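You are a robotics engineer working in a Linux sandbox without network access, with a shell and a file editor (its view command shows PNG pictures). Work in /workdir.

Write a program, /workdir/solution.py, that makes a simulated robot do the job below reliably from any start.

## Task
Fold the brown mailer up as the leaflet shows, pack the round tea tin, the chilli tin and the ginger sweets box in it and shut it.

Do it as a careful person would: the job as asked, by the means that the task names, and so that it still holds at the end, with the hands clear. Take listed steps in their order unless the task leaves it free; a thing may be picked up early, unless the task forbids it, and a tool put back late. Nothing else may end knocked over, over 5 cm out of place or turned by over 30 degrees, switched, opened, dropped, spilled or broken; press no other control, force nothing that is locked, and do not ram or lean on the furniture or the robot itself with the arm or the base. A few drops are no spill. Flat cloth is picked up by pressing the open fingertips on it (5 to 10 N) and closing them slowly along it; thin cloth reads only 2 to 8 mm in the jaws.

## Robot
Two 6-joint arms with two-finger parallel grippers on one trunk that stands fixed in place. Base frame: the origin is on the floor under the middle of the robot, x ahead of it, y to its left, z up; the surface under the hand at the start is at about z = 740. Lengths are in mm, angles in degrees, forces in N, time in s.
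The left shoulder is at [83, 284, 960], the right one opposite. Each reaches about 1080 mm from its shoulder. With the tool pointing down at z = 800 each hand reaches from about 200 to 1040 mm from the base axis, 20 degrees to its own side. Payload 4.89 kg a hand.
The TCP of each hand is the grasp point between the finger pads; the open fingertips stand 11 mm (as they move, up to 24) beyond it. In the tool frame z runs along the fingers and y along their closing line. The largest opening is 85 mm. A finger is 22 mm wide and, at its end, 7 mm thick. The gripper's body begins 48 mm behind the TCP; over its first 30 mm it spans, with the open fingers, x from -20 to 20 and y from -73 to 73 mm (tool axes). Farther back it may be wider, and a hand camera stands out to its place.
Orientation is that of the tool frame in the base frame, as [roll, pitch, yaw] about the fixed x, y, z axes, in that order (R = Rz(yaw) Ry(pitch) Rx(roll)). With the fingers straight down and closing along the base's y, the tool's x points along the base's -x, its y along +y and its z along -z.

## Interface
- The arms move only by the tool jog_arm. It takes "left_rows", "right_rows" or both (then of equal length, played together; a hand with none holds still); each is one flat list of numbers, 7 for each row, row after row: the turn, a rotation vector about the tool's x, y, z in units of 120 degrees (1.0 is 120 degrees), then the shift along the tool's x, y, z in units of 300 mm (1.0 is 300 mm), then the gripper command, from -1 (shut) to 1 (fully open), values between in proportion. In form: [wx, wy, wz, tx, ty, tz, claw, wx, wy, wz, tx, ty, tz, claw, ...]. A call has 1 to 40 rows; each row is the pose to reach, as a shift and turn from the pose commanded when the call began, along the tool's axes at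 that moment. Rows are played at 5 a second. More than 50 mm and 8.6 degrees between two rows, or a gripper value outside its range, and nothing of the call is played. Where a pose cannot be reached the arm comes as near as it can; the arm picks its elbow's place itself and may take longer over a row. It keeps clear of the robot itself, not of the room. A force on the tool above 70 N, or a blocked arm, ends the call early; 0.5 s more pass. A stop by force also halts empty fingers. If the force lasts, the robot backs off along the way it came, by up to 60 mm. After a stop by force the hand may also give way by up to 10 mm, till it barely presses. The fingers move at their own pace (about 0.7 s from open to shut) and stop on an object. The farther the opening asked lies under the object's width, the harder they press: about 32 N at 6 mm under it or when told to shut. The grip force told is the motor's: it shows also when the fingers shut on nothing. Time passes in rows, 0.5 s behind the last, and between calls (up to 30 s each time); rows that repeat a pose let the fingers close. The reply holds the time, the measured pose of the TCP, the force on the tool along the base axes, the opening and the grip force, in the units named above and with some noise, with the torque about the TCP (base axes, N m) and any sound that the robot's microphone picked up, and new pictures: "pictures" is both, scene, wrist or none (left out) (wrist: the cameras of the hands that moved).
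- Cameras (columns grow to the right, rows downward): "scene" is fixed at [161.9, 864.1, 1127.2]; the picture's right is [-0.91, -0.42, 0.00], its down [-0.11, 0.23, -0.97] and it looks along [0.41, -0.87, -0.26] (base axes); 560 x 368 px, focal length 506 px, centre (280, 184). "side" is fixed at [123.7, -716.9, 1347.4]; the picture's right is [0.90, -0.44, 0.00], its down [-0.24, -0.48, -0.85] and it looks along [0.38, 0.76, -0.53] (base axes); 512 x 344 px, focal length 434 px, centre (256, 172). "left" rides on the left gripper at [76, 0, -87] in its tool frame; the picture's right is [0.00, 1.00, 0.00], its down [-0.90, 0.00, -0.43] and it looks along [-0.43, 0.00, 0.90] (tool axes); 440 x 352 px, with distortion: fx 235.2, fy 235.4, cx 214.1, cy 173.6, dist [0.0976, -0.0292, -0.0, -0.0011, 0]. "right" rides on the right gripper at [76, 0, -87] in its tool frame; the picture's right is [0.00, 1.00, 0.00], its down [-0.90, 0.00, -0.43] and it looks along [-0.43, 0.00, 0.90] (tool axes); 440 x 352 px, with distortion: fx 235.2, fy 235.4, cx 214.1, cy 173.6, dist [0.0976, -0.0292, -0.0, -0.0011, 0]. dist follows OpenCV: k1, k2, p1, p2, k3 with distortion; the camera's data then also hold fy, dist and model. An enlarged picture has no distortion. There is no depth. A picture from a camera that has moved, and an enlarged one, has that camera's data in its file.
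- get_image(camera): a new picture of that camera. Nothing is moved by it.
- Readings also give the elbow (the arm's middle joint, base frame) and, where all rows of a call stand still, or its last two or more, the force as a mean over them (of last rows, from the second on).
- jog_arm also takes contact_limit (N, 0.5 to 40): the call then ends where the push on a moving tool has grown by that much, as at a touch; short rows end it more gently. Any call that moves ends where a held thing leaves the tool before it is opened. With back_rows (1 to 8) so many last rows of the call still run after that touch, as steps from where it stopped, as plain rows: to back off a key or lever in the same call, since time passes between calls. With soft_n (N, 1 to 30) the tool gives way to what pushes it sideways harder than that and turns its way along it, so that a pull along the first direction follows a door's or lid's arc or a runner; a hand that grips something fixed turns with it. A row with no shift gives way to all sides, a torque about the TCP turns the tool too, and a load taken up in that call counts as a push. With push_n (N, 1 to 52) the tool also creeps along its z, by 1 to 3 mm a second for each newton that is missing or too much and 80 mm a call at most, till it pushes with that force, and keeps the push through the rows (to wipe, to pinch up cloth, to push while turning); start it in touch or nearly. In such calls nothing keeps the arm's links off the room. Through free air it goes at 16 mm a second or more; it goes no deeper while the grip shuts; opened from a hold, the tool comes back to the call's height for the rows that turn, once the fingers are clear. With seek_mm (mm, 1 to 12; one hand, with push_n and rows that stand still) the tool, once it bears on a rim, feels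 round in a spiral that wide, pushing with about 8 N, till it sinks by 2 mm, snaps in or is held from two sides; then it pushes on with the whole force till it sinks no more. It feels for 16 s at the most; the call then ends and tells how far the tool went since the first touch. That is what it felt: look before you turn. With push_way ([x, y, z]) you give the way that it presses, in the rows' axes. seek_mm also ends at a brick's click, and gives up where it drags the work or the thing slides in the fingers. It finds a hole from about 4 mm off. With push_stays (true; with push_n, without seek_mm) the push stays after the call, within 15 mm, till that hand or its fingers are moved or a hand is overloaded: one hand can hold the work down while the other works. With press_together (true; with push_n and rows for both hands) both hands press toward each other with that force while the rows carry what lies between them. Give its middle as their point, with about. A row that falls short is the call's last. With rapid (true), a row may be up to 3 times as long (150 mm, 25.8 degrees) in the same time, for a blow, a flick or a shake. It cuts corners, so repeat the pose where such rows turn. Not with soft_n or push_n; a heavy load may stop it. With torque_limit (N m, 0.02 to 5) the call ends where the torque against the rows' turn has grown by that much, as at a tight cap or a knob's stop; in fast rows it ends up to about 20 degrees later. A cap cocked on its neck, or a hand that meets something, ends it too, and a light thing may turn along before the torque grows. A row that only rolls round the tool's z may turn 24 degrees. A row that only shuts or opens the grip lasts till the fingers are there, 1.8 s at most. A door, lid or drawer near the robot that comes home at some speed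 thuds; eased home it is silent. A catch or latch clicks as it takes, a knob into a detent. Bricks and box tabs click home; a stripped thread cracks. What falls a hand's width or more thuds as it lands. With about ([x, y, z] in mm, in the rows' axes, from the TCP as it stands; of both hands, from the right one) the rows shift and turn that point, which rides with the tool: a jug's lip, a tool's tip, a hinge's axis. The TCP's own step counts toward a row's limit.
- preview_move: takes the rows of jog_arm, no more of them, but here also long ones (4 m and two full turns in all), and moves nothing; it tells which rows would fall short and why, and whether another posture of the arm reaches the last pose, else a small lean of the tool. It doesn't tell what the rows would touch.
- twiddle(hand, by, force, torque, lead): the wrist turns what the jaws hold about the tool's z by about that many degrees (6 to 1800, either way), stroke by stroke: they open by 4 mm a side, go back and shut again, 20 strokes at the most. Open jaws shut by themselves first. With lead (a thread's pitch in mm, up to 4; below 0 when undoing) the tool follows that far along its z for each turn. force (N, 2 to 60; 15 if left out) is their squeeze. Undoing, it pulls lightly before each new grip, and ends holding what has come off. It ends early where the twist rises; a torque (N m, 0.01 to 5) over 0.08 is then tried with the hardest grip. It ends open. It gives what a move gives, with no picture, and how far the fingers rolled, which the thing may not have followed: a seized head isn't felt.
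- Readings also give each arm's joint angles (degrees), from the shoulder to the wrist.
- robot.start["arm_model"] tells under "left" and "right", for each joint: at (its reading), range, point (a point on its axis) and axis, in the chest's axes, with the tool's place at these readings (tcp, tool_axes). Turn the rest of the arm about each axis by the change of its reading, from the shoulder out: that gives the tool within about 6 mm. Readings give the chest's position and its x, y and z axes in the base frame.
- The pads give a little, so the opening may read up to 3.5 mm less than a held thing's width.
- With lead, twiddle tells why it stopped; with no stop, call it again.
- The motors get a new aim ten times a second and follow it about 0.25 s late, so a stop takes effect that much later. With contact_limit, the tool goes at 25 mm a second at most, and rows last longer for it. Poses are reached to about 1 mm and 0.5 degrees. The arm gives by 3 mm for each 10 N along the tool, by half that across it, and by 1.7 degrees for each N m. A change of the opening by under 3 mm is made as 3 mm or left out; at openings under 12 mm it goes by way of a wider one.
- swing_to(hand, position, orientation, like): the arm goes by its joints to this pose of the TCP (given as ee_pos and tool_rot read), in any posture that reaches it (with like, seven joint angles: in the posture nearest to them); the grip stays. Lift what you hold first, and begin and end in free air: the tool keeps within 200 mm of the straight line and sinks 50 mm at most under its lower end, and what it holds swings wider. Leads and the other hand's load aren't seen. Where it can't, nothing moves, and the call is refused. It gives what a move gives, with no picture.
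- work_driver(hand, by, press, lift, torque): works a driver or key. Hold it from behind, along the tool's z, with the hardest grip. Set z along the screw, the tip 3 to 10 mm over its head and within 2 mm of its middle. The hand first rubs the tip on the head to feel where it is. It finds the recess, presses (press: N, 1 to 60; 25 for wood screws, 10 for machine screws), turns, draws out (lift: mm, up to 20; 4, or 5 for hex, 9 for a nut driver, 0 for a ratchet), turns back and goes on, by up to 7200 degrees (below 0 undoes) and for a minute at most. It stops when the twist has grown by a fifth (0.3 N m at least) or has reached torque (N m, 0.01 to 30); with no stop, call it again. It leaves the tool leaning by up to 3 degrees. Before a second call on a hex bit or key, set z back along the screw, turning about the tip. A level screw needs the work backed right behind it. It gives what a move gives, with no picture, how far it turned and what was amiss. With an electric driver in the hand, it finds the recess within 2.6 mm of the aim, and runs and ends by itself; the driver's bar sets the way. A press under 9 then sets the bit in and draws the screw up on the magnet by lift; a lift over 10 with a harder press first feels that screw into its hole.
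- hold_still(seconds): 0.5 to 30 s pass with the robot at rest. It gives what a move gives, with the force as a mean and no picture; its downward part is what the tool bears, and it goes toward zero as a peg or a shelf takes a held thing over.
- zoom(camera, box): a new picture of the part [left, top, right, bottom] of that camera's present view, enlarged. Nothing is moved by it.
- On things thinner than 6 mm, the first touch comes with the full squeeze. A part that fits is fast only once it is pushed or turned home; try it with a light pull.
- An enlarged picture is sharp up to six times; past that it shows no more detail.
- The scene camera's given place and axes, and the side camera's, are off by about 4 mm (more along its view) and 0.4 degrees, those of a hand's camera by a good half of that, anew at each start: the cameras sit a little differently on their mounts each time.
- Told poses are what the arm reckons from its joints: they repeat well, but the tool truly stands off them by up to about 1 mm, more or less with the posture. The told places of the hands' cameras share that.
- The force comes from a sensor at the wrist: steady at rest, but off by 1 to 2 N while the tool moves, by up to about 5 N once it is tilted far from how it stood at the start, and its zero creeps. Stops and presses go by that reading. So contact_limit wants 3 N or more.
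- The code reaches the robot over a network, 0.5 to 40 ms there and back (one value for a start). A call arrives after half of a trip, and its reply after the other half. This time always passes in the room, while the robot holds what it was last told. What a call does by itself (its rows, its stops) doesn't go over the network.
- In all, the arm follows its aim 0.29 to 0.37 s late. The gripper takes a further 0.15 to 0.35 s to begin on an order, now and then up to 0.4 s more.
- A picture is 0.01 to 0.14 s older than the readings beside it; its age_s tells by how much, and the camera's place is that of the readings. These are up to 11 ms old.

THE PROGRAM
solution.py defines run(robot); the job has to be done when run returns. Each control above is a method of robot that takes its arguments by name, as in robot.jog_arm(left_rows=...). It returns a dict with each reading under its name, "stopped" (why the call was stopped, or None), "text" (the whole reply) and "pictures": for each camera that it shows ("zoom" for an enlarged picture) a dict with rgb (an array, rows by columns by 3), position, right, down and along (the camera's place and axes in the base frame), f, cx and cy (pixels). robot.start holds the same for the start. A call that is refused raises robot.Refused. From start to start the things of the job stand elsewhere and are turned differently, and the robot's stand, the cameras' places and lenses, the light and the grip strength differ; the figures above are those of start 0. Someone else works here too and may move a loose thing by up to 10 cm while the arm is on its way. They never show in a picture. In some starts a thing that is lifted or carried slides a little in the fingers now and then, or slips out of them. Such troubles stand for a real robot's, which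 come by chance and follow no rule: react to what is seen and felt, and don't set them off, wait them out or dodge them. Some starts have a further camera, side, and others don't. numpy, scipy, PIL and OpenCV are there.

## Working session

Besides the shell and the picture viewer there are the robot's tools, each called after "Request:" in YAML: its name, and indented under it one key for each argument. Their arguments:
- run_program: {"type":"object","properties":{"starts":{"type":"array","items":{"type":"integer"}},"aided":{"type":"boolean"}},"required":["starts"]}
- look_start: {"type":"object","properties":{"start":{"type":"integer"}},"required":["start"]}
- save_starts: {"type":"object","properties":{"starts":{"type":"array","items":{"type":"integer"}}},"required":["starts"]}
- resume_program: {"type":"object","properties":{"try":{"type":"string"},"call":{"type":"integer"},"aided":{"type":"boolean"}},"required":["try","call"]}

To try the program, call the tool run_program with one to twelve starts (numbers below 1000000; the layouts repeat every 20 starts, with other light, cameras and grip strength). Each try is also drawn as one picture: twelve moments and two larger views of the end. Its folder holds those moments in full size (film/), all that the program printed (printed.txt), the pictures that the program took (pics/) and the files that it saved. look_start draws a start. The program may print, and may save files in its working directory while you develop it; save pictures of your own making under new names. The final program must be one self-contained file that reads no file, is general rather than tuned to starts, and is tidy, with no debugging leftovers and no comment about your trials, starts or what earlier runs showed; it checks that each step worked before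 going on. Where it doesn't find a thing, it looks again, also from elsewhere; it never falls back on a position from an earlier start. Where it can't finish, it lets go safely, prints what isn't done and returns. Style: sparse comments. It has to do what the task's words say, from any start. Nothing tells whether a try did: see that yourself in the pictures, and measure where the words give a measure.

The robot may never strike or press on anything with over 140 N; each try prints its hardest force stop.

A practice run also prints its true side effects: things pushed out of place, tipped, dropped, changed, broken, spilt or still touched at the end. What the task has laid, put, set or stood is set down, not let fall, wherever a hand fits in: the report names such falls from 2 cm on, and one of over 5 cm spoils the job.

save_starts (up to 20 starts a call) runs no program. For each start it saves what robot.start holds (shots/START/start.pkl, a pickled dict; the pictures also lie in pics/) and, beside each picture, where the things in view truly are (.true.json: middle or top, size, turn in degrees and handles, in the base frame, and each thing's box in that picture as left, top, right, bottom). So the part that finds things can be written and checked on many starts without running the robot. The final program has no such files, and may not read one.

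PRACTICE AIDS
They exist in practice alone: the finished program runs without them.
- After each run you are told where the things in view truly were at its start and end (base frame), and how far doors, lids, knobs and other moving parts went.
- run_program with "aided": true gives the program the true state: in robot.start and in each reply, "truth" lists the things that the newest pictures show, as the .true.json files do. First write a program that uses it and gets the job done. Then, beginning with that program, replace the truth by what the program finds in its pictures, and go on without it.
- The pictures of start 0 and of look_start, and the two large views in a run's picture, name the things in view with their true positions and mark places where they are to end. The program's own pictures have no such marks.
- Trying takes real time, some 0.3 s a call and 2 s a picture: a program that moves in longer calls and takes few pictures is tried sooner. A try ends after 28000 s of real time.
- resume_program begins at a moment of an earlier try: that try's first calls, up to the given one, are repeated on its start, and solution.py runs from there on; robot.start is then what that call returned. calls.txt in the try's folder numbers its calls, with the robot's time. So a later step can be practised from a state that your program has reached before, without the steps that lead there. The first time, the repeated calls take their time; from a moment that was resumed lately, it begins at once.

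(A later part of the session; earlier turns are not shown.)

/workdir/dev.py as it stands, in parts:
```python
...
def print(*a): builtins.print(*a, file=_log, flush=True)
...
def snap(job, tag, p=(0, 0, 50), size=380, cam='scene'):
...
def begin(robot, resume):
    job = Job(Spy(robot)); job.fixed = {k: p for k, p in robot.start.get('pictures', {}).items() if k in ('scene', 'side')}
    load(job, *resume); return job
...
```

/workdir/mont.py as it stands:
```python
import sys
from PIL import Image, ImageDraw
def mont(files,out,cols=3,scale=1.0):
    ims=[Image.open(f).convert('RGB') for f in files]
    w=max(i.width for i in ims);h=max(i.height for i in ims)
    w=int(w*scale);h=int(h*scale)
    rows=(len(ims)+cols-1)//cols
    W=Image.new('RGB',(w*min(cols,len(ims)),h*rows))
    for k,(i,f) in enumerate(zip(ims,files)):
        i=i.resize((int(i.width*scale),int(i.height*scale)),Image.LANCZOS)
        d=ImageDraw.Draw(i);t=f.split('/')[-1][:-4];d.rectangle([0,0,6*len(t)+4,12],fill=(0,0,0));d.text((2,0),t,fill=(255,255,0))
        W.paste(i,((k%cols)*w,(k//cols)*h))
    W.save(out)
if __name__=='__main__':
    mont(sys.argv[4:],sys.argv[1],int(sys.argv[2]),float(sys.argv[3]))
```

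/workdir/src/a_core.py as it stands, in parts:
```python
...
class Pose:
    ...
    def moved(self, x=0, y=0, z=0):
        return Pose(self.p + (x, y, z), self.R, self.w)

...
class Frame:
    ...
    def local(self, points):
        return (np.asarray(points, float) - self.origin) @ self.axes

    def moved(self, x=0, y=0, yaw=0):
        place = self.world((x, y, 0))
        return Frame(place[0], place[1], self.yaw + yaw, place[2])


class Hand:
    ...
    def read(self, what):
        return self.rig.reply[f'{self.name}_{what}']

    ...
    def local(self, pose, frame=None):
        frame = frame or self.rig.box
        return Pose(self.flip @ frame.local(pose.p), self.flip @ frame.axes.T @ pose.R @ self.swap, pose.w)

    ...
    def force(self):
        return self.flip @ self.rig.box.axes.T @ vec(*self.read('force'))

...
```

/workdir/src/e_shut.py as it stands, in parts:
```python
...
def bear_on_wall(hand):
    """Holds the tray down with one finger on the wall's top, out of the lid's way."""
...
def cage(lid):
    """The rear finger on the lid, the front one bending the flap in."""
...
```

Request:
run_program:
  starts: [100,101,103,105,108,111]
  aided: true

```text
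start 100: the program ran to its end; ended at 761 s after 276 calls; force stops 0; side effects: none; picture: runs/066_start100/film.png
truly, at the start (base frame, mm): brown mailer middle [385.0, -142.0, 741.0], turned -62.0 degrees; round tea tin middle [376.0, 140.0, 751.0], turned -87.0 degrees; brown mailer inside top [388.0, -140.0, 743.0], turned -62.0 degrees; chilli tin middle [497.0, 220.0, 752.0], turned 73.0 degrees; ginger sweets box middle [600.0, 159.0, 750.0], turned -26.0 degrees; mailer leaflet middle [784.0, -208.0, 873.0], turned -99.0 degrees; brown mailer right lid wing middle [578.0, -151.0, 741.0], turned to 0.0 degrees (shut 90.0, open 0.0); brown mailer right back ear middle [508.0, -199.0, 741.0], turned to 0.0 degrees (shut 90.0, open 0.0); brown mailer right inner wall middle [471.0, -303.0, 741.0], turned to 0.0 degrees (shut 90.0, open 0.0); brown mailer right wall top middle [456.0, -275.0, 741.0], turned to 0.0 degrees (shut 90.0, open 0.0); brown mailer right outer wall middle [440.0, -246.0, 741.0], turned to -0.0 degrees (shut 90.0, open 0.0); brown mailer lid middle [531.0, -64.0, 741.0], turned to -0.0 degrees (shut 90.0, open 0.0); brown mailer tuck flap middle [600.0, -27.0, 741.0], turned to -0.0 degrees (shut 90.0, open 0.0); brown mailer left lid wing middle [485.0, 23.0, 741.0], turned to 0.0 degrees (shut 90.0, open 0.0); brown mailer back wall middle [459.0, -102.0, 741.0], turned to -0.0 degrees (shut 90.0, open 0.0); brown mailer right front ear middle [363.0, -276.0, 741.0], turned to -0.0 degrees (shut 90.0, open 0.0)
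truly, at the end (base frame, mm): brown mailer middle [482.0, -139.0, 741.0], turned -91.0 degrees; round tea tin middle [503.0, -181.0, 754.0], turned -85.0 degrees; brown mailer inside top [486.0, -139.0, 743.0], turned -91.0 degrees; chilli tin middle [457.0, -182.0, 755.0], turned 71.0 degrees; ginger sweets box middle [482.0, -117.0, 753.0], turned 0.0 degrees; brown mailer left wall top middle [482.0, -54.0, 801.0], turned to 86.8 degrees (shut 90.0, open 0.0); brown mailer right wall top middle [481.0, -225.0, 801.0], turned to 88.5 degrees (shut 90.0, open 0.0); brown mailer left outer wall middle [482.0, -51.0, 771.0], turned to 89.5 degrees (shut 90.0, open 0.0); brown mailer right outer wall middle [481.0, -228.0, 771.0], turned to 89.5 degrees (shut 90.0, open 0.0); brown mailer left front ear middle [452.0, -54.0, 770.0], turned to 89.5 degrees (shut 90.0, open 0.0); brown mailer left lid wing middle [483.0, -64.0, 777.0], turned to 94.2 degrees (shut 90.0, open 0.0); brown mailer left inner wall middle [482.0, -58.0, 772.0], turned to 92.4 degrees (shut 90.0, open 0.0); brown mailer right front ear middle [450.0, -224.0, 770.0], turned to 89.5 degrees (shut 90.0, open 0.0); brown mailer right lid wing middle [482.0, -215.0, 777.0], turned to 94.0 degrees (shut 90.0, open 0.0); brown mailer right inner wall middle [481.0, -221.0, 772.0], turned to 90.8 degrees (shut 90.0, open 0.0); brown mailer left back ear middle [512.0, -55.0, 769.0], turned to 89.5 degrees (shut 90.0, open 0.0)
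truly, parts that move: brown mailer right lid wing turns from 90 (shut) to 0 (open) degrees: 0 at the start, 0 to 159.4 on the way, 94 at the end; brown mailer right back ear turns from 90 (shut) to 0 (open) degrees: 0 at the start, -7.2 to 148.7 on the way, 89.5 at the end; brown mailer right inner wall turns from 90 (shut) to 0 (open) degrees: 0 at the start, 0 to 108.3 on the way, 90.8 at the end; brown mailer right wall top turns from 90 (shut) to 0 (open) degrees: 0 at the start, 0 to 98.5 on the way, 88.5 at the end; brown mailer right outer wall turns from 90 (shut) to 0 (open) degrees: -0 at the start, -0.1 to 90.4 on the way, 89.5 at the end; brown mailer lid turns from 90 (shut) to 0 (open) degrees: -0 at the start, -1.9 to 90.8 on the way, 90.8 at the end; brown mailer tuck flap turns from 90 (shut) to 0 (open) degrees: -0 at the start, -0.3 to 101.2 on the way, 88.7 at the end; brown mailer left lid wing turns from 90 (shut) to 0 (open) degrees: 0 at the start, 0 to 159.3 on the way, 94.2 at the end

start 101: the program ran to its end; ended at 770 s after 276 calls; force stops 0; side effects: none; picture: runs/066_start101/film.png
truly, at the start (base frame, mm): brown mailer middle [326.0, -143.0, 741.0], turned -95.0 degrees; round tea tin middle [383.0, 136.0, 751.0], turned 86.0 degrees; brown mailer inside top [330.0, -144.0, 743.0], turned -95.0 degrees; chilli tin middle [463.0, 154.0, 752.0], turned 150.0 degrees; ginger sweets box middle [562.0, 128.0, 750.0], turned -12.0 degrees; mailer leaflet middle [766.0, -160.0, 873.0], turned -94.0 degrees; brown mailer right lid wing middle [482.0, -257.0, 741.0], turned to 0.0 degrees (shut 90.0, open 0.0); brown mailer tuck flap middle [568.0, -167.0, 741.0], turned to -0.0 degrees (shut 90.0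, open 0.0); brown mailer lid middle [491.0, -159.0, 741.0], turned to -0.0 degrees (shut 90.0, open 0.0); brown mailer right back ear middle [397.0, -259.0, 741.0], turned to 0.0 degrees (shut 90.0, open 0.0); brown mailer back wall middle [409.0, -151.0, 741.0], turned to -0.0 degrees (shut 90.0, open 0.0); tea towel middle [444.0, -579.0, 760.0], its own corners [[447.0, -574.0, 741.0], [365.0, -477.0, 744.0], [507.0, -537.0, 741.0], [431.0, -738.0, 741.0]], 27% lying open; brown mailer left lid wing middle [501.0, -61.0, 741.0], turned to 0.0 degrees (shut 90.0, open 0.0); brown mailer right wall top middle [312.0, -294.0, 741.0], turned to 0.0 degrees (shut 90.0, open 0.0); brown mailer right inner wall middle [308.0, -326.0, 741.0], turned to 0.0 degrees (shut 90.0, open 0.0); brown mailer right outer wall middle [315.0, -261.0, 741.0], turned to -0.0 degrees (shut 90.0, open 0.0)
truly, at the end (base frame, mm): brown mailer middle [483.0, -138.0, 741.0], turned -90.0 degrees; round tea tin middle [505.0, -179.0, 754.0], turned 84.0 degrees; brown mailer inside top [487.0, -138.0, 743.0], turned -90.0 degrees; chilli tin middle [459.0, -181.0, 755.0], turned 153.0 degrees; ginger sweets box middle [482.0, -117.0, 753.0], turned 0.0 degrees; brown mailer left lid wing middle [481.0, -63.0, 815.0], turned to 93.5 degrees (shut 90.0, open 0.0); brown mailer right lid wing middle [481.0, -214.0, 815.0], turned to 93.1 degrees (shut 90.0, open 0.0); brown mailer left wall top middle [483.0, -53.0, 801.0], turned to 86.1 degrees (shut 90.0, open 0.0); brown mailer right wall top middle [483.0, -224.0, 801.0], turned to 88.5 degrees (shut 90.0, open 0.0); brown mailer left outer wall middle [483.0, -50.0, 771.0], turned to 89.5 degrees (shut 90.0, open 0.0); brown mailer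 right outer wall middle [483.0, -227.0, 771.0], turned to 89.5 degrees (shut 90.0, open 0.0); brown mailer left front ear middle [453.0, -53.0, 769.0], turned to 89.5 degrees (shut 90.0, open 0.0); brown mailer left inner wall middle [483.0, -57.0, 772.0], turned to 93.2 degrees (shut 90.0, open 0.0); brown mailer right front ear middle [453.0, -224.0, 769.0], turned to 89.6 degrees (shut 90.0, open 0.0); brown mailer right inner wall middle [483.0, -220.0, 772.0], turned to 90.8 degrees (shut 90.0, open 0.0); brown mailer left back ear middle [512.0, -53.0, 769.0], turned to 89.5 degrees (shut 90.0, open 0.0)
truly, parts that move: brown mailer right lid wing turns from 90 (shut) to 0 (open) degrees: 0 at the start, 0 to 157.4 on the way, 93.1 at the end; brown mailer tuck flap turns from 90 (shut) to 0 (open) degrees: -0 at the start, -0.6 to 102.2 on the way, 43.6 at the end; brown mailer lid turns from 90 (shut) to 0 (open) degrees: -0 at the start, -1.5 to 86.6 on the way, 52.1 at the end; brown mailer right back ear turns from 90 (shut) to 0 (open) degrees: 0 at the start, -6.3 to 149.9 on the way, 89.8 at the end; brown mailer back wall turns from 90 (shut) to 0 (open) degrees: -0 at the start, -0.1 to 143.9 on the way, 90.8 at the end; brown mailer left lid wing turns from 90 (shut) to 0 (open) degrees: 0 at the start, 0 to 158.4 on the way, 93.5 at the end; brown mailer right wall top turns from 90 (shut) to 0 (open) degrees: 0 at the start, 0 to 98.2 on the way, 88.5 at the end; brown mailer right inner wall turns from 90 (shut) to 0 (open) degrees: 0 at the start, 0 to 109.3 on the way, 90.8 at the end

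start 103: the program ran to its end; ended at 738 s after 263 calls; force stops 0; side effects: none; picture: runs/066_start103/film.png
truly, at the start (base frame, mm): brown mailer middle [439.0, -174.0, 741.0], turned -116.0 degrees; round tea tin middle [442.0, 84.0, 751.0], turned -79.0 degrees; brown mailer inside top [443.0, -176.0, 743.0], turned -116.0 degrees; chilli tin middle [564.0, 177.0, 752.0], turned -100.0 degrees; ginger sweets box middle [602.0, 87.0, 750.0], turned 100.0 degrees; brown mailer tuck flap middle [659.0, -280.0, 741.0], turned to -0.0 degrees (shut 90.0, open 0.0); brown mailer lid middle [588.0, -246.0, 741.0], turned to -0.0 degrees (shut 90.0, open 0.0); mailer leaflet middle [856.0, -240.0, 873.0], turned -96.0 degrees; brown mailer right lid wing middle [546.0, -335.0, 741.0], turned to 0.0 degrees (shut 90.0, open 0.0); brown mailer left lid wing middle [632.0, -157.0, 741.0], turned to 0.0 degrees (shut 90.0, open 0.0); brown mailer back wall middle [515.0, -210.0, 741.0], turned to -0.0 degrees (shut 90.0, open 0.0); brown mailer right back ear middle [466.0, -308.0, 741.0], turned to 0.0 degrees (shut 90.0, open 0.0); brown mailer left back ear middle [560.0, -112.0, 741.0], turned to 0.0 degrees (shut 90.0, open 0.0); brown mailer right outer wall middle [388.0, -281.0, 741.0], turned to -0.0 degrees (shut 90.0, open 0.0); brown mailer right wall top middle [374.0, -310.0, 741.0], turned to 0.0 degrees (shut 90.0, open 0.0); feed hopper middle [610.0, 580.0, 762.0], turned 90.0 degrees
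truly, at the end (base frame, mm): brown mailer middle [483.0, -138.0, 741.0], turned -90.0 degrees; round tea tin middle [503.0, -178.0, 754.0], turned -80.0 degrees; brown mailer inside top [487.0, -138.0, 743.0], turned -90.0 degrees; chilli tin middle [457.0, -179.0, 755.0], turned -99.0 degrees; ginger sweets box middle [482.0, -116.0, 753.0], turned -180.0 degrees; brown mailer left lid wing middle [481.0, -62.0, 815.0], turned to 93.2 degrees (shut 90.0, open 0.0); brown mailer right lid wing middle [481.0, -215.0, 815.0], turned to 89.8 degrees (shut 90.0, open 0.0); brown mailer left wall top middle [483.0, -52.0, 801.0], turned to 87.7 degrees (shut 90.0, open 0.0); brown mailer right wall top middle [483.0, -223.0, 801.0], turned to 86.8 degrees (shut 90.0, open 0.0); brown mailer left outer wall middle [483.0, -49.0, 771.0], turned to 89.5 degrees (shut 90.0, open 0.0); brown mailer right outer wall middle [483.0, -226.0, 771.0], turned to 89.5 degrees (shut 90.0, open 0.0); brown mailer left front ear middle [453.0, -52.0, 769.0], turned to 89.5 degrees (shut 90.0, open 0.0); brown mailer left inner wall middle [483.0, -56.0, 772.0], turned to 91.6 degrees (shut 90.0, open 0.0); brown mailer right front ear middle [453.0, -223.0, 769.0], turned to 89.6 degrees (shut 90.0, open 0.0); brown mailer right inner wall middle [483.0, -219.0, 772.0], turned to 92.5 degrees (shut 90.0, open 0.0); brown mailer left back ear middle [513.0, -52.0, 769.0], turned to 89.5 degrees (shut 90.0, open 0.0)
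truly, parts that move: brown mailer tuck flap turns from 90 (shut) to 0 (open) degrees: -0 at the start, -0.7 to 101.2 on the way, 42.9 at the end; brown mailer lid turns from 90 (shut) to 0 (open) degrees: -0 at the start, -2.7 to 86.7 on the way, 52.7 at the end; brown mailer right lid wing turns from 90 (shut) to 0 (open) degrees: 0 at the start, 0 to 151.2 on the way, 89.8 at the end; brown mailer left lid wing turns from 90 (shut) to 0 (open) degrees: 0 at the start, 0 to 156.3 on the way, 93.2 at the end; brown mailer back wall turns from 90 (shut) to 0 (open) degrees: -0 at the start, -0.1 to 146 on the way, 90.8 at the end; brown mailer right back ear turns from 90 (shut) to 0 (open) degrees: 0 at the start, -10.3 to 148.3 on the way, 89.7 at the end; brown mailer left back ear turns from 90 (shut) to 0 (open) degrees: 0 at the start, -22.9 to 150.9 on the way, 89.5 at the end; brown mailer right outer wall turns from 90 (shut) to 0 (open) degrees: -0 at the start, -0.2 to 90.4 on the way, 89.5 at the end

start 105: the program ran to its end; ended at 73 s after 41 calls; force stops 0; side effects: parcel back is still touched; picture: runs/066_start105/film.png
truly, at the start (base frame, mm): brown mailer middle [312.0, -111.0, 741.0], turned -99.0 degrees; round tea tin middle [367.0, 157.0, 751.0], turned -146.0 degrees; brown mailer inside top [316.0, -111.0, 743.0], turned -99.0 degrees; chilli tin middle [442.0, 271.0, 752.0], turned -152.0 degrees; ginger sweets box middle [536.0, 215.0, 750.0], turned -32.0 degrees; brown mailer tuck flap middle [553.0, -150.0, 741.0], turned to -0.0 degrees (shut 90.0, open 0.0); brown mailer lid middle [476.0, -137.0, 741.0], turned to -0.0 degrees (shut 90.0, open 0.0); brown mailer left lid wing middle [492.0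, -40.0, 741.0], turned to 0.0 degrees (shut 90.0, open 0.0); mailer leaflet middle [767.0, -115.0, 873.0], turned -91.0 degrees; brown mailer right lid wing middle [460.0, -235.0, 741.0], turned to 0.0 degrees (shut 90.0, open 0.0); brown mailer back wall middle [395.0, -124.0, 741.0], turned to -0.0 degrees (shut 90.0, open 0.0); brown mailer left back ear middle [411.0, -17.0, 741.0], turned to 0.0 degrees (shut 90.0, open 0.0); brown mailer right back ear middle [376.0, -231.0, 741.0], turned to 0.0 degrees (shut 90.0, open 0.0); brown mailer left outer wall middle [331.0, 6.0, 741.0], turned to -0.0 degrees (shut 90.0, open 0.0); brown mailer right outer wall middle [293.0, -227.0, 741.0], turned to -0.0 degrees (shut 90.0, open 0.0); brown mailer left wall top middle [336.0, 38.0, 741.0], turned to 0.0 degrees (shut 90.0, open 0.0)
truly, at the end (base frame, mm): brown mailer middle [312.0, -111.0, 742.0], turned -99.0 degrees; round tea tin middle [408.0, 201.0, 751.0], turned -146.0 degrees; brown mailer inside top [316.0, -111.0, 743.0], turned -99.0 degrees; chilli tin middle [442.0, 271.0, 752.0], turned -152.0 degrees; ginger sweets box middle [536.0, 215.0, 750.0], turned -32.0 degrees; brown mailer front wall middle [230.0, -97.0, 742.0], turned to -0.0 degrees (shut 90.0, open 0.0); brown mailer left back ear middle [411.0, -17.0, 742.0], turned to 0.3 degrees (shut 90.0, open 0.0); brown mailer back wall middle [395.0, -124.0, 741.0], turned to -0.1 degrees (shut 90.0, open 0.0); brown mailer left lid wing middle [492.0, -40.0, 742.0], turned to 0.5 degrees (shut 90.0, open 0.0); brown mailer lid middle [476.0, -137.0, 741.0], turned to 0.2 degrees (shut 90.0, open 0.0); brown mailer left front ear middle [249.0, 10.0, 742.0], turned to 0.0 degrees (shut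 90.0, open 0.0); brown mailer left outer wall middle [331.0, 6.0, 742.0], turned to 0.0 degrees (shut 90.0, open 0.0); brown mailer right front ear middle [214.0, -205.0, 742.0], turned to -0.0 degrees (shut 90.0, open 0.0); brown mailer left wall top middle [337.0, 38.0, 742.0], turned to -0.0 degrees (shut 90.0, open 0.0); brown mailer tuck flap middle [553.0, -150.0, 742.0], turned to -0.0 degrees (shut 90.0, open 0.0); brown mailer left inner wall middle [342.0, 70.0, 742.0], turned to -0.0 degrees (shut 90.0, open 0.0)
truly, parts that move: brown mailer tuck flap turns from 90 (shut) to 0 (open) degrees: -0 at the start, -0 to -0 on the way, -0 at the end; brown mailer lid turns from 90 (shut) to 0 (open) degrees: -0 at the start, -0 to 0.2 on the way, 0.2 at the end; brown mailer left lid wing turns from 90 (shut) to 0 (open) degrees: 0 at the start, 0 to 0.5 on the way, 0.5 at the end; brown mailer right lid wing turns from 90 (shut) to 0 (open) degrees: 0 at the start, 0 to 0 on the way, 0 at the end; brown mailer back wall turns from 90 (shut) to 0 (open) degrees: -0 at the start, -0.1 to -0 on the way, -0.1 at the end; brown mailer left back ear turns from 90 (shut) to 0 (open) degrees: 0 at the start, 0 to 0.3 on the way, 0.3 at the end; brown mailer right back ear turns from 90 (shut) to 0 (open) degrees: 0 at the start, 0 to 0 on the way, 0 at the end; brown mailer left outer wall turns from 90 (shut) to 0 (open) degrees: -0 at the start, -0 to -0 on the way, 0 at the end

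start 108: the program ran to its end; ended at 794 s after 302 calls; force stops 0; side effects: none; picture: runs/066_start108/film.png
truly, at the start (base frame, mm): brown mailer middle [316.0, -231.0, 741.0], turned -103.0 degrees; round tea tin middle [334.0, 36.0, 751.0], turned -126.0 degrees; brown mailer inside top [320.0, -232.0, 743.0], turned -103.0 degrees; chilli tin middle [407.0, 133.0, 752.0], turned 17.0 degrees; ginger sweets box middle [527.0, -31.0, 750.0], turned 49.0 degrees; brown mailer tuck flap middle [553.0, -287.0, 741.0], turned to -0.0 degrees (shut 90.0, open 0.0); brown mailer right lid wing middle [455.0, -365.0, 741.0], turned to 0.0 degrees (shut 90.0, open 0.0); mailer leaflet middle [753.0, -210.0, 873.0], turned -94.0 degrees; brown mailer lid middle [477.0, -269.0, 741.0], turned to -0.0 degrees (shut 90.0, open 0.0); tea towel middle [444.0, -679.0, 760.0], its own corners [[447.0, -674.0, 741.0], [365.0, -577.0, 744.0], [507.0, -637.0, 741.0], [431.0, -838.0, 741.0]], 27% lying open; brown mailer right back ear middle [371.0, -355.0, 741.0], turned to 0.0 degrees (shut 90.0, open 0.0); brown mailer left inner wall middle [358.0, -52.0, 741.0], turned to 0.0 degrees (shut 90.0, open 0.0); brown mailer left wall top middle [350.0, -84.0, 741.0], turned to 0.0 degrees (shut 90.0, open 0.0); brown mailer back wall middle [397.0, -250.0, 741.0], turned to -0.0 degrees (shut 90.0, open 0.0); brown mailer left back ear middle [421.0, -144.0, 741.0], turned to 0.0 degrees (shut 90.0, open 0.0); brown mailer left lid wing middle [500.0, -173.0, 741.0], turned to 0.0 degrees (shut 90.0, open 0.0)
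truly, at the end (base frame, mm): brown mailer middle [477.0, -140.0, 741.0], turned -90.0 degrees; round tea tin middle [500.0, -180.0, 754.0], turned -126.0 degrees; brown mailer inside top [481.0, -140.0, 743.0], turned -90.0 degrees; chilli tin middle [451.0, -182.0, 755.0], turned 15.0 degrees; ginger sweets box middle [475.0, -117.0, 753.0], turned 0.0 degrees; brown mailer left wall top middle [478.0, -55.0, 801.0], turned to 86.7 degrees (shut 90.0, open 0.0); brown mailer right wall top middle [477.0, -225.0, 801.0], turned to 88.9 degrees (shut 90.0, open 0.0); brown mailer left outer wall middle [478.0, -51.0, 771.0], turned to 89.5 degrees (shut 90.0, open 0.0); brown mailer right outer wall middle [477.0, -228.0, 771.0], turned to 89.5 degrees (shut 90.0, open 0.0); brown mailer left front ear middle [447.0, -54.0, 770.0], turned to 89.5 degrees (shut 90.0, open 0.0); brown mailer left lid wing middle [478.0, -64.0, 777.0], turned to 93.5 degrees (shut 90.0, open 0.0); brown mailer left inner wall middle [478.0, -58.0, 772.0], turned to 92.6 degrees (shut 90.0, open 0.0); brown mailer right front ear middle [446.0, -225.0, 770.0], turned to 89.5 degrees (shut 90.0, open 0.0); brown mailer right lid wing middle [477.0, -215.0, 777.0], turned to 93.6 degrees (shut 90.0, open 0.0); brown mailer right inner wall middle [477.0, -221.0, 772.0], turned to 90.4 degrees (shut 90.0, open 0.0); brown mailer right back ear middle [506.0, -225.0, 769.0], turned to 89.5 degrees (shut 90.0, open 0.0)
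truly, parts that move: brown mailer tuck flap turns from 90 (shut) to 0 (open) degrees: -0 at the start, -0.3 to 103 on the way, 88.6 at the end; brown mailer right lid wing turns from 90 (shut) to 0 (open) degrees: 0 at the start, 0 to 158.2 on the way, 93.6 at the end; brown mailer lid turns from 90 (shut) to 0 (open) degrees: -0 at the start, -1.8 to 91 on the way, 91 at the end; brown mailer right back ear turns from 90 (shut) to 0 (open) degrees: 0 at the start, -8.1 to 149.2 on the way, 89.5 at the end; brown mailer left inner wall turns from 90 (shut) to 0 (open) degrees: 0 at the start, 0 to 110.2 on the way, 92.6 at the end; brown mailer left wall top turns from 90 (shut) to 0 (open) degrees: 0 at the start, -0.9 to 99.3 on the way, 86.7 at the end; brown mailer back wall turns from 90 (shut) to 0 (open) degrees: -0 at the start, -0.1 to 144.8 on the way, 91.1 at the end; brown mailer left back ear turns from 90 (shut) to 0 (open) degrees: 0 at the start, -19.8 to 150.4 on the way, 89.5 at the end

start 111: the program ran to its end; ended at 493 s after 186 calls; force stops 1, the hardest at 73 N; side effects: parcel is still touched; parcel right inner is still touched; picture: runs/066_start111/film.png
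truly, at the start (base frame, mm): brown mailer middle [483.0, -194.0, 741.0], turned -64.0 degrees; round tea tin middle [479.0, 43.0, 751.0], turned -56.0 degrees; brown mailer inside top [487.0, -192.0, 743.0], turned -64.0 degrees; chilli tin middle [608.0, 106.0, 752.0], turned -32.0 degrees; ginger sweets box middle [723.0, 47.0, 750.0], turned 6.0 degrees; brown mailer right inner wall middle [562.0, -359.0, 741.0], turned to 0.0 degrees (shut 90.0, open 0.0); brown mailer right wall top middle [548.0, -330.0, 741.0], turned to 0.0 degrees (shut 90.0, open 0.0); brown mailer right back ear middle [604.0, -256.0, 741.0], turned to 0.0 degrees (shut 90.0, open 0.0); brown mailer right outer wall middle [534.0, -300.0, 741.0], turned to -0.0 degrees (shut 90.0, open 0.0); brown mailer right lid wing middle [675.0, -211.0, 741.0], turned to 0.0 degrees (shut 90.0, open 0.0); brown mailer left lid wing middle [590.0, -33.0, 741.0], turned to 0.0 degrees (shut 90.0, open 0.0); mailer leaflet middle [904.0, -240.0, 873.0], turned -97.0 degrees; brown mailer left back ear middle [510.0, -60.0, 741.0], turned to 0.0 degrees (shut 90.0, open 0.0); brown mailer right front ear middle [456.0, -327.0, 741.0], turned to -0.0 degrees (shut 90.0, open 0.0); brown mailer left inner wall middle [404.0, -29.0, 741.0], turned to 0.0 degrees (shut 90.0, open 0.0); brown mailer left wall top middle [418.0, -58.0, 741.0], turned to 0.0 degrees (shut 90.0, open 0.0)
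truly, at the end (base frame, mm): brown mailer middle [486.0, -142.0, 741.0], turned -88.0 degrees; round tea tin middle [479.0, 181.0, 751.0], turned -56.0 degrees; brown mailer inside top [490.0, -142.0, 743.0], turned -88.0 degrees; chilli tin middle [698.0, 120.0, 752.0], turned 39.0 degrees; ginger sweets box middle [650.0, 200.0, 750.0], turned 0.0 degrees; brown mailer right front ear middle [455.0, -225.0, 772.0], turned to 98.4 degrees (shut 90.0, open 0.0); brown mailer right back ear middle [525.0, -222.0, 773.0], turned to 98.3 degrees (shut 90.0, open 0.0); brown mailer right inner wall middle [491.0, -257.0, 752.0], turned to 55.4 degrees (shut 90.0, open 0.0); brown mailer left front ear middle [448.0, -60.0, 772.0], turned to 92.7 degrees (shut 90.0, open 0.0); brown mailer right outer wall middle [491.0, -260.0, 743.0], turned to 3.4 degrees (shut 90.0, open 0.0); brown mailer left back ear middle [517.0, -55.0, 773.0], turned to 88.2 degrees (shut 90.0, open 0.0); brown mailer front wall middle [428.0, -145.0, 770.0], turned to 82.8 degrees (shut 90.0, open 0.0); brown mailer right wall top middle [492.0, -288.0, 748.0], turned to 118.2 degrees (shut 90.0, open 0.0); brown mailer left outer wall middle [481.0, -25.0, 742.0], turned to 0.1 degrees (shut 90.0, open 0.0); brown mailer back wall middle [545.0, -140.0, 771.0], turned to 80.3 degrees (shut 90.0, open 0.0); brown mailer left wall top middle [479.0, 8.0, 742.0], turned to -0.7 degrees (shut 90.0, open 0.0)
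truly, parts that move: brown mailer right inner wall turns from 90 (shut) to 0 (open) degrees: 0 at the start, -10.1 to 94.4 on the way, 55.4 at the end; brown mailer right wall top turns from 90 (shut) to 0 (open) degrees: 0 at the start, 0 to 142.8 on the way, 118.2 at the end; brown mailer right back ear turns from 90 (shut) to 0 (open) degrees: 0 at the start, -8.2 to 149.2 on the way, 98.3 at the end; brown mailer right outer wall turns from 90 (shut) to 0 (open) degrees: -0 at the start, -0.1 to 90.4 on the way, 3.4 at the end; brown mailer right lid wing turns from 90 (shut) to 0 (open) degrees: 0 at the start, 0 to 0.1 on the way, 0.1 at the end; brown mailer left lid wing turns from 90 (shut) to 0 (open) degrees: 0 at the start, 0 to 0.8 on the way, 0.6 at the end; brown mailer left back ear turns from 90 (shut) to 0 (open) degrees: 0 at the start, -19.8 to 148.7 on the way, 88.2 at the end; brown mailer right front ear turns from 90 (shut) to 0 (open) degrees: -0 at the start, -22.6 to 156 on the way, 98.4 at the end
```

```bash
cd /workdir; ./S 6
```

```text
== 066_start100: 117 lines, last step -- end n=276 t=761
== 066_start101: 116 lines, last step -- end n=276 t=770
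== 066_start103: 112 lines, last step -- end n=263 t=738
== 066_start105: 33 lines, last step -- stand_walls n=31 t=58
  [39] ["right hand out of reach, approached as far as the arm can: row 2 (row 2: the arm would meet the robot's body; short by 5.0 mm and 0.0 degrees)"]
    raise Trouble(f'the {self.name} arm was stopped: {stopped or "out of reach"}')
Trouble: the right arm was stopped: out of reach
== 066_start108: 129 lines, last step -- end n=302 t=794
[248] carry l -> False | l [189.9 0.4 78.0] F[-1.0 0.1 -0.7] w32
== 066_start111: 86 lines, last step -- roll_sides n=124 t=393
[24] grasp l -> False | l [213.6 245.2 95.1] F[-0.9 0.2 -0.5] w63
  [158] ['stopped in row 6 (right hand): the force on the tool passed its limit at 73 N (the readings are from after the stop); the commanded pose is now the measured one
    raise Trouble(f'the {hand.name} wall did not click home')
Trouble: the right wall did not click home
```

```bash
cd /workdir; for r in 100 101 103 108; do ./L 066_start$r | sed -n '/-- fold_lid/,$p' | grep -v -e "fold_wing . |" -e slide_to; done; ./L 066_start111 | sed -n '/-- stand_walls/,$p' | cut -c1-200 | head -50
```

```text
-- fold_lid n=243 t=614
[244] clamp l | l [84.6 -22.1 40.0] F[1.0 0.3 0.1] w10
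   <251 fold_wingr> 
[252] clamp r | r [85.0 -21.8 40.2] F[1.6 0.1 0.5] w10
   <258 fold_wingl> box[-1.0 0.0 0.0 0.0], Rlid wing 94
[260] fold_flap l | l [9.7 14.7 219.9] F[1.1 0.5 -1.0] w30
   <261 fold_flapl> Llid wing 94, tuck flap 39
-- shut n=262 t=702
[264] bear_on_wall r | r [92.4 20.3 54.9] F[-1.6 -4.2 19.8] w18
[270] tuck_lid l | l [0.2 -55.1 172.5] F[0.1 -0.6 -0.2] w80
   <271 tuck_lidl> box[-1.0 2.0 0.0 0.0], back 91, lid 91, tuck flap 89
   fit (481.5,-141.1,-90.3) share 0.96 
   locate moved [1.1 1.5] -0.3 box[-2.1 0.5 -0.7 0.0]
-- end n=276 t=761
-- fold_lid n=243 t=621
[244] clamp l | l [85.4 -21.5 40.1] F[-0.4 0.7 -1.7] w10
   <251 fold_wingr> 
[252] clamp r | r [84.7 -21.7 40.2] F[1.6 -0.4 -1.2] w10
   <258 fold_wingl> Rlid wing 93
[260] fold_flap l | l [10.3 14.4 219.4] F[0.6 1.3 -3.3] w30
   <261 fold_flapl> Llid wing 94, tuck flap 39
-- shut n=262 t=709
[264] bear_on_wall r | r [92.4 20.0 55.3] F[-1.2 -4.8 21.9] w17
[270] tuck_lid l | l [0.6 -55.2 171.3] F[-0.2 0.4 -1.2] w79
   <271 tuck_lidl> box[-1.0 3.0 0.0 0.0], back 91, front 91, lid 54, tuck flap 44
   fit (480.5,-139.1,-89.8) share 0.66 
   locate moved [-0.9 0.5] 0.2 box[-1.1 2.5 -0.2 0.0]
-- end n=276 t=770
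-- fold_lid n=230 t=592
[231] clamp l | l [84.0 -22.8 39.7] F[0.7 -0.2 0.7] w9
   <238 fold_wingr> 
[239] clamp r | r [84.8 -21.3 39.6] F[1.5 -1.4 0.5] w9
   <245 fold_wingl> Rinner 93, Rlid wing 90
[247] fold_flap l | l [9.6 14.3 218.7] F[0.1 -0.4 0.8] w30
   <248 fold_flapl> Llid wing 93, tuck flap 39
-- shut n=249 t=679
[251] bear_on_wall r | r [92.6 20.5 55.1] F[-2.3 -4.4 20.9] w18
[257] tuck_lid l | l [-1.0 -55.0 172.8] F[0.1 -0.3 -0.1] w81
   <258 tuck_lidl> back 91, front 91, lid 54, tuck flap 43
   fit (481.8,-138.2,-90.1) share 0.61 
   locate moved [-1.8 1.8] -0.1 box[-0.2 1.2 0.1 0.0]
-- end n=263 t=738
-- fold_lid n=269 t=648
[270] clamp l | l [85.3 -22.2 40.1] F[-0.2 0.3 -0.4] w10
   <277 fold_wingr> 
[278] clamp r | r [85.0 -22.2 40.2] F[0.3 -0.2 1.0] w10
   <284 fold_wingl> Rlid wing 94
[286] fold_flap l | l [9.7 14.0 220.0] F[-1.9 1.9 -1.3] w30
   <287 fold_flapl> Llid wing 94, tuck flap 39
-- shut n=288 t=735
[290] bear_on_wall r | r [92.3 19.6 54.9] F[1.7 -4.3 23.6] w17
[296] tuck_lid l | l [0.4 -55.9 172.4] F[-0.5 0.7 -0.1] w80
   <297 tuck_lidl> box[0.0 1.8 0.0 0.0], lid 91, tuck flap 89
   fit (477.6,-140.7,-90.4) share 0.96 
   locate moved [0.7 2.4] -0.4 box[-0.7 -0.6 0.4 0.0]
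-- end n=302 t=794
-- stand_walls n=59 t=103
   feel [0.0 0.0 -1.0] 4.2
   feel [0.0 1.0 0.0] 7.9
[78] raise_base r | r [-27.8 64.5 141.5] F[1.1 -0.3 8.6] w3
   <79 raise_baser> box[1.4 57.1 -0.1 92.0], back 92, front 8
[82] lay_base r | r [-28.2 -54.1 36.0] F[0.7 0.9 0.8] w3
   <83 lay_baser> box[1.4 0.3 -0.1 1.0], back 58, front 88
[84] slide_to r | r [-27.8 -53.9 35.6] F[0.4 0.5 1.0] w3
   <85 slide_tor> 
[87] press l | l [162.0 0.5 6.6] F[0.6 -2.8 30.0] w77
[95] set_walls r | r [-30.3 -64.7 109.7] F[0.0 1.1 -0.2] w0
   <96 set_wallsr> box[1.1 3.0 1.0 0.0], back 85, Lback ear -8, Lfront ear -10, Rfront ear -10
   fit (482.9,-145.3,-87.0) share 0.83 
   locate moved [0.4 2.9] 1.0 box[0.8 0.1 -0.0 0.0]
-- fold_ears n=99 t=261
[101] press r | r [40.1 -9.0 6.0] F[-1.0 -5.9 28.8] w0
[104] fold_ear l | l [156.2 27.5 90.8] F[-0.2 1.6 -0.2] w0
   <105 fold_earl> back 80, Lback ear 88, Rback ear -8
[108] fold_ear l | l [158.6 -28.5 87.6] F[0.4 1.1 0.2] w0
   <109 fold_earl> front 82, Lfront ear 93
[112] press l | l [39.7 -9.5 6.2] F[3.3 -3.9 26.9] w0
[116] fold_ear r | r [156.5 27.4 92.6] F[-2.3 0.3 -0.3] w0
   <117 fold_earr> box[1.9 2.0 -0.0 0.0], Rback ear 89
[120] fold_ear r | r [158.7 -28.8 88.6] F[-1.6 -0.1 0.0] w0
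   <121 fold_earr> Rfront ear 93
[123] square_walls r | r [65.7 -91.4 90.1] F[-0.5 0.7 -0.8] w0
   <124 square_wallsr> back 86, front 88
-- roll_sides n=124 t=393
   feel [0.0 0.0 -1.0] 4.5
   feel [-1.0 0.0 0.0] 5.9
[142] pry_side r | r [203.0 0.1 41.3] F[-0.3 0.7 0.8] w40
   <143 pry_sider> Rinner 5, Rtop 28
  [145] ['stopped in row 29 (right hand): the held thing left the tool; the commanded pose is now the measured one']
[147] roll_side r | r [75.5 -3.5 17.5] F[5.1 1.3 4.4] w31
   <148 roll_sider> Rinner 54, Router 90, Rtop 98
[152] click_side r | r [84.4 -4.4 75.3] F[-0.2 0.9 -0.8] w30
   <153 click_sider> Rfront ear 89, Rinner 57, Router 70, Rtop 58
[156] seat_side r | r [84.2 -3.5 90.3] F[0.1 0.2 -0.3] w0
   <157 seat_sider> Rinner 53, Router 51
  [158] ['stopped in row 6 (right hand): the force on the tool passed its limit at 73 N (the readings are from after the stop); the commanded pose is now the measured one']
  [164] ['stopped in row 7 (right hand): the held thing left the tool; the commanded pose is now the measured one']
[166] click_side r | r [84.4 -4.8 74.8] F[1.5 -1.7 1.8] w40
   <167 click_sider> box[-2.1 3.2 -1.0 0.0], back 83, front 78, Rfront ear 93, Rinner -10, Router 67, Rtop 69
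  [170] ['stopped in row 2 (right hand): the held thing left the tool; the commanded pose is now the measured one']
[172] seat_side r | r [84.7 -3.6 89.7] F[0.5 1.8 0.6] w6
   <173 seat_sider> Rinner 1, Router 50, Rtop 79
[178] click_side r | r [84.8 -4.3 74.5] F[-0.2 0.4 -0.8] w30
   <179 click_sider> back 80, front 83, Rinner 33, Router 19, Rtop 76
[182] seat_side r | r [83.9 -4.0 89.7] F[0.3 0.4 -0.5] w0
   <183 seat_sider> 
```

```bash
cd /workdir; python3 mont.py v/m.png 4 0.8 runs/066_start101/s/*fold_flap* runs/066_start101/s/*tuck* runs/066_start103/s/*tuck* runs/066_start100/s/*tuck* runs/066_start111/s/*square* runs/066_start111/s/*pry* runs/066_start111/s/*roll* $(ls runs/066_start101/pics/*right.png | tail -1)
```

```text
(no output)
```

View /workdir/v/m.png

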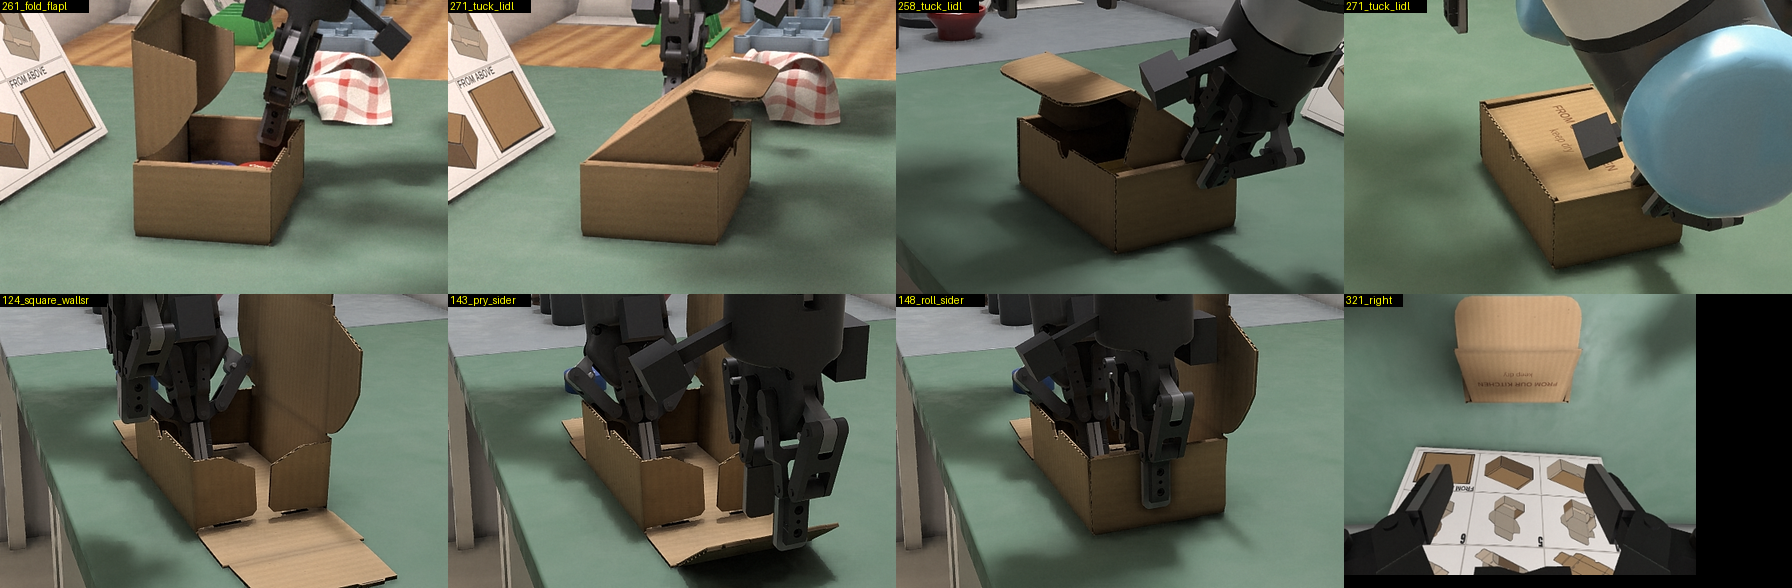

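```bash
cd /workdir; cat >> dev.py <<'EOF'
def angles(job, *names):
    job.robot.zoom(camera='scene', box=[100, 60, 560, 368]); T = job.robot.last
    if 'side' in job.fixed and any('brown mailer ' + n not in T for n in names): job.robot.zoom(camera='side', box=[0, 0, 512, 344]); T = dict(job.robot.last, **T)
    b = T.get('brown mailer'); o = 'box%s ' % job.box.local(b['centre'])[:2] if b else ''
    return o + ' '.join('%s %.1f' % (n, T['brown mailer ' + n]['now']) for n in names if 'brown mailer ' + n in T)
EOF
cat > exp.py <<'EOF'
def main(robot):
    job = begin(robot, ('066_start101', 'shut')); hand = job.left
    bear_on_wall(job.right)
    hand.go([cage(0).moved(0, -40, 40), cage(0).moved(z=40), cage(0)])
    last = 0
    for a in (20, 30, 40, 48, 54, 58, 62, 66, 70):
        hand.go([cage(b) for b in range(last + 2, a + 1, 2)], step=10); last = a
        print(a, 'cmd w %.0f' % cage(a).w, 'w %.1f' % hand.read('opening'), 'F', hand.force(), 'Fr', job.right.force(), angles(job, 'lid', 'tuck flap', 'back wall', 'front wall'))
        if a > 45: snap(job, 'c%d' % a, (0, -20, 90), 220)
EOF
./L 066_start111 | sed -n '/-- roll_sides/,$p' | head -3; python3 mont.py v/m.png 3 1 runs/066_start111/s/15[37]* runs/066_start111/s/167*
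```

```text
-- roll_sides n=124 t=393
   feel [0.0 0.0 -1.0] 4.5
   feel [-1.0 0.0 0.0] 5.9
```

Request:
resume_program:
  try: "066_start101"
  call: 262
  aided: true

```text
start 101: the program ran to its end; ended at 735 s after 34 calls; force stops 0; side effects: parcel flap is still touched; parcel right roll is still touched; picture: runs/067_start101/film.png
truly, at the start (base frame, mm): brown mailer middle [326.0, -143.0, 741.0], turned -95.0 degrees; round tea tin middle [383.0, 136.0, 751.0], turned 86.0 degrees; brown mailer inside top [330.0, -144.0, 743.0], turned -95.0 degrees; chilli tin middle [463.0, 154.0, 752.0], turned 150.0 degrees; ginger sweets box middle [562.0, 128.0, 750.0], turned -12.0 degrees; mailer leaflet middle [766.0, -160.0, 873.0], turned -94.0 degrees; brown mailer right lid wing middle [482.0, -257.0, 741.0], turned to 0.0 degrees (shut 90.0, open 0.0); brown mailer tuck flap middle [568.0, -167.0, 741.0], turned to -0.0 degrees (shut 90.0, open 0.0); brown mailer lid middle [491.0, -159.0, 741.0], turned to -0.0 degrees (shut 90.0, open 0.0); brown mailer right back ear middle [397.0, -259.0, 741.0], turned to 0.0 degrees (shut 90.0, open 0.0); brown mailer back wall middle [409.0, -151.0, 741.0], turned to -0.0 degrees (shut 90.0, open 0.0); tea towel middle [444.0, -579.0, 760.0], its own corners [[447.0, -574.0, 741.0], [365.0, -477.0, 744.0], [507.0, -537.0, 741.0], [431.0, -738.0, 741.0]], 27% lying open; brown mailer left lid wing middle [501.0, -61.0, 741.0], turned to 0.0 degrees (shut 90.0, open 0.0); brown mailer right wall top middle [312.0, -294.0, 741.0], turned to 0.0 degrees (shut 90.0, open 0.0); brown mailer right inner wall middle [308.0, -326.0, 741.0], turned to 0.0 degrees (shut 90.0, open 0.0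); brown mailer right outer wall middle [315.0, -261.0, 741.0], turned to -0.0 degrees (shut 90.0, open 0.0)
truly, at the end (base frame, mm): brown mailer middle [483.0, -139.0, 741.0], turned -90.0 degrees; round tea tin middle [505.0, -180.0, 754.0], turned 83.0 degrees; brown mailer inside top [487.0, -139.0, 743.0], turned -90.0 degrees; chilli tin middle [459.0, -181.0, 755.0], turned 152.0 degrees; ginger sweets box middle [483.0, -117.0, 753.0], turned 0.0 degrees; brown mailer tuck flap middle [436.0, -139.0, 810.0], turned to 101.9 degrees (shut 90.0, open 0.0); brown mailer right wall top middle [483.0, -223.0, 801.0], turned to 88.5 degrees (shut 90.0, open 0.0); brown mailer lid middle [488.0, -139.0, 818.0], turned to 70.8 degrees (shut 90.0, open 0.0); brown mailer right lid wing middle [480.0, -215.0, 798.0], turned to 93.2 degrees (shut 90.0, open 0.0); brown mailer right outer wall middle [483.0, -227.0, 771.0], turned to 90.3 degrees (shut 90.0, open 0.0); brown mailer right back ear middle [513.0, -224.0, 770.0], turned to 89.8 degrees (shut 90.0, open 0.0); brown mailer right inner wall middle [483.0, -220.0, 772.0], turned to 90.8 degrees (shut 90.0, open 0.0); brown mailer front wall middle [429.0, -139.0, 771.0], turned to 89.6 degrees (shut 90.0, open 0.0); brown mailer right front ear middle [452.0, -224.0, 770.0], turned to 90.0 degrees (shut 90.0, open 0.0); brown mailer left lid wing middle [481.0, -63.0, 798.0], turned to 93.5 degrees (shut 90.0, open 0.0); brown mailer left wall top middle [484.0, -54.0, 801.0], turned to 86.0 degrees (shut 90.0, open 0.0)
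truly, parts that move: brown mailer right lid wing turns from 90 (shut) to 0 (open) degrees: 0 at the start, 0 to 157.4 on the way, 93.2 at the end; brown mailer tuck flap turns from 90 (shut) to 0 (open) degrees: -0 at the start, -0.6 to 106.3 on the way, 101.9 at the end; brown mailer lid turns from 90 (shut) to 0 (open) degrees: -0 at the start, -1.5 to 70.8 on the way, 70.8 at the end; brown mailer right back ear turns from 90 (shut) to 0 (open) degrees: 0 at the start, -6.3 to 149.9 on the way, 89.8 at the end; brown mailer back wall turns from 90 (shut) to 0 (open) degrees: -0 at the start, -0.1 to 143.9 on the way, 91.2 at the end; brown mailer left lid wing turns from 90 (shut) to 0 (open) degrees: 0 at the start, 0 to 158.4 on the way, 93.5 at the end; brown mailer right wall top turns from 90 (shut) to 0 (open) degrees: 0 at the start, 0 to 98.2 on the way, 88.5 at the end; brown mailer right inner wall turns from 90 (shut) to 0 (open) degrees: 0 at the start, 0 to 109.3 on the way, 90.8 at the end
```

```bash
cd /workdir; ./L; python3 mont.py v/m.png 3 1 runs/067*/s/* runs/066_start111/s/15[37]* runs/066_start111/s/167*
```

```text
/workdir/runs/067_start101
20 cmd w 40 w 40.0 F [0.1 1.1 2.1] Fr [-0.6 -3.8 21.7] box[-1.0 2.0] lid 21.2 tuck flap 58.6 back wall 91.3 front wall 89.7
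30 cmd w 40 w 40.3 F [-0.3 -1.1 3.4] Fr [-0.8 -3.5 21.4] box[-1.0 2.0] lid 30.9 tuck flap 72.4 back wall 91.3
40 cmd w 40 w 40.3 F [0.7 -2.6 3.9] Fr [-0.7 -3.1 21.5] box[-1.0 2.0] lid 40.8 tuck flap 86.9 back wall 91.2 front wall 89.7
48 cmd w 42 w 40.3 F [-0.5 -3.0 2.9] Fr [-1.0 -2.8 21.3] box[-1.0 2.0] lid 48.5 tuck flap 99.1 front wall 89.7
   <276 c48> lid 48, tuck flap 99
54 cmd w 44 w 44.0 F [1.5 -3.8 2.3] Fr [-0.9 -2.7 21.1] box[-1.0 3.0] lid 55.5 tuck flap 106.3 front wall 89.7
   <280 c54> box[-1.0 3.0 0.0 0.0], lid 56, tuck flap 106
58 cmd w 46 w 47.7 F [1.0 -2.7 1.6] Fr [-0.6 -2.3 21.2] box[-1.0 3.0] lid 59.6 tuck flap 103.3 front wall 89.7
   <284 c58> lid 60, tuck flap 103
62 cmd w 48 w 47.7 F [-0.6 -3.4 1.4] Fr [-0.8 -2.1 21.2] box[-1.0 3.0] lid 63.7 tuck flap 104.4 front wall 89.7
   <288 c62> lid 64
66 cmd w 50 w 51.2 F [1.0 -2.6 0.7] Fr [-0.9 -2.0 21.0] box[-1.0 3.0] lid 67.4 tuck flap 103.0 front wall 89.7
   <292 c66> lid 68
70 cmd w 53 w 54.4 F [1.0 -2.1 0.0] Fr [-0.9 -1.4 21.3] box[-1.0 3.0] lid 70.8 tuck flap 101.9 front wall 89.6
   <296 c70> lid 71
```

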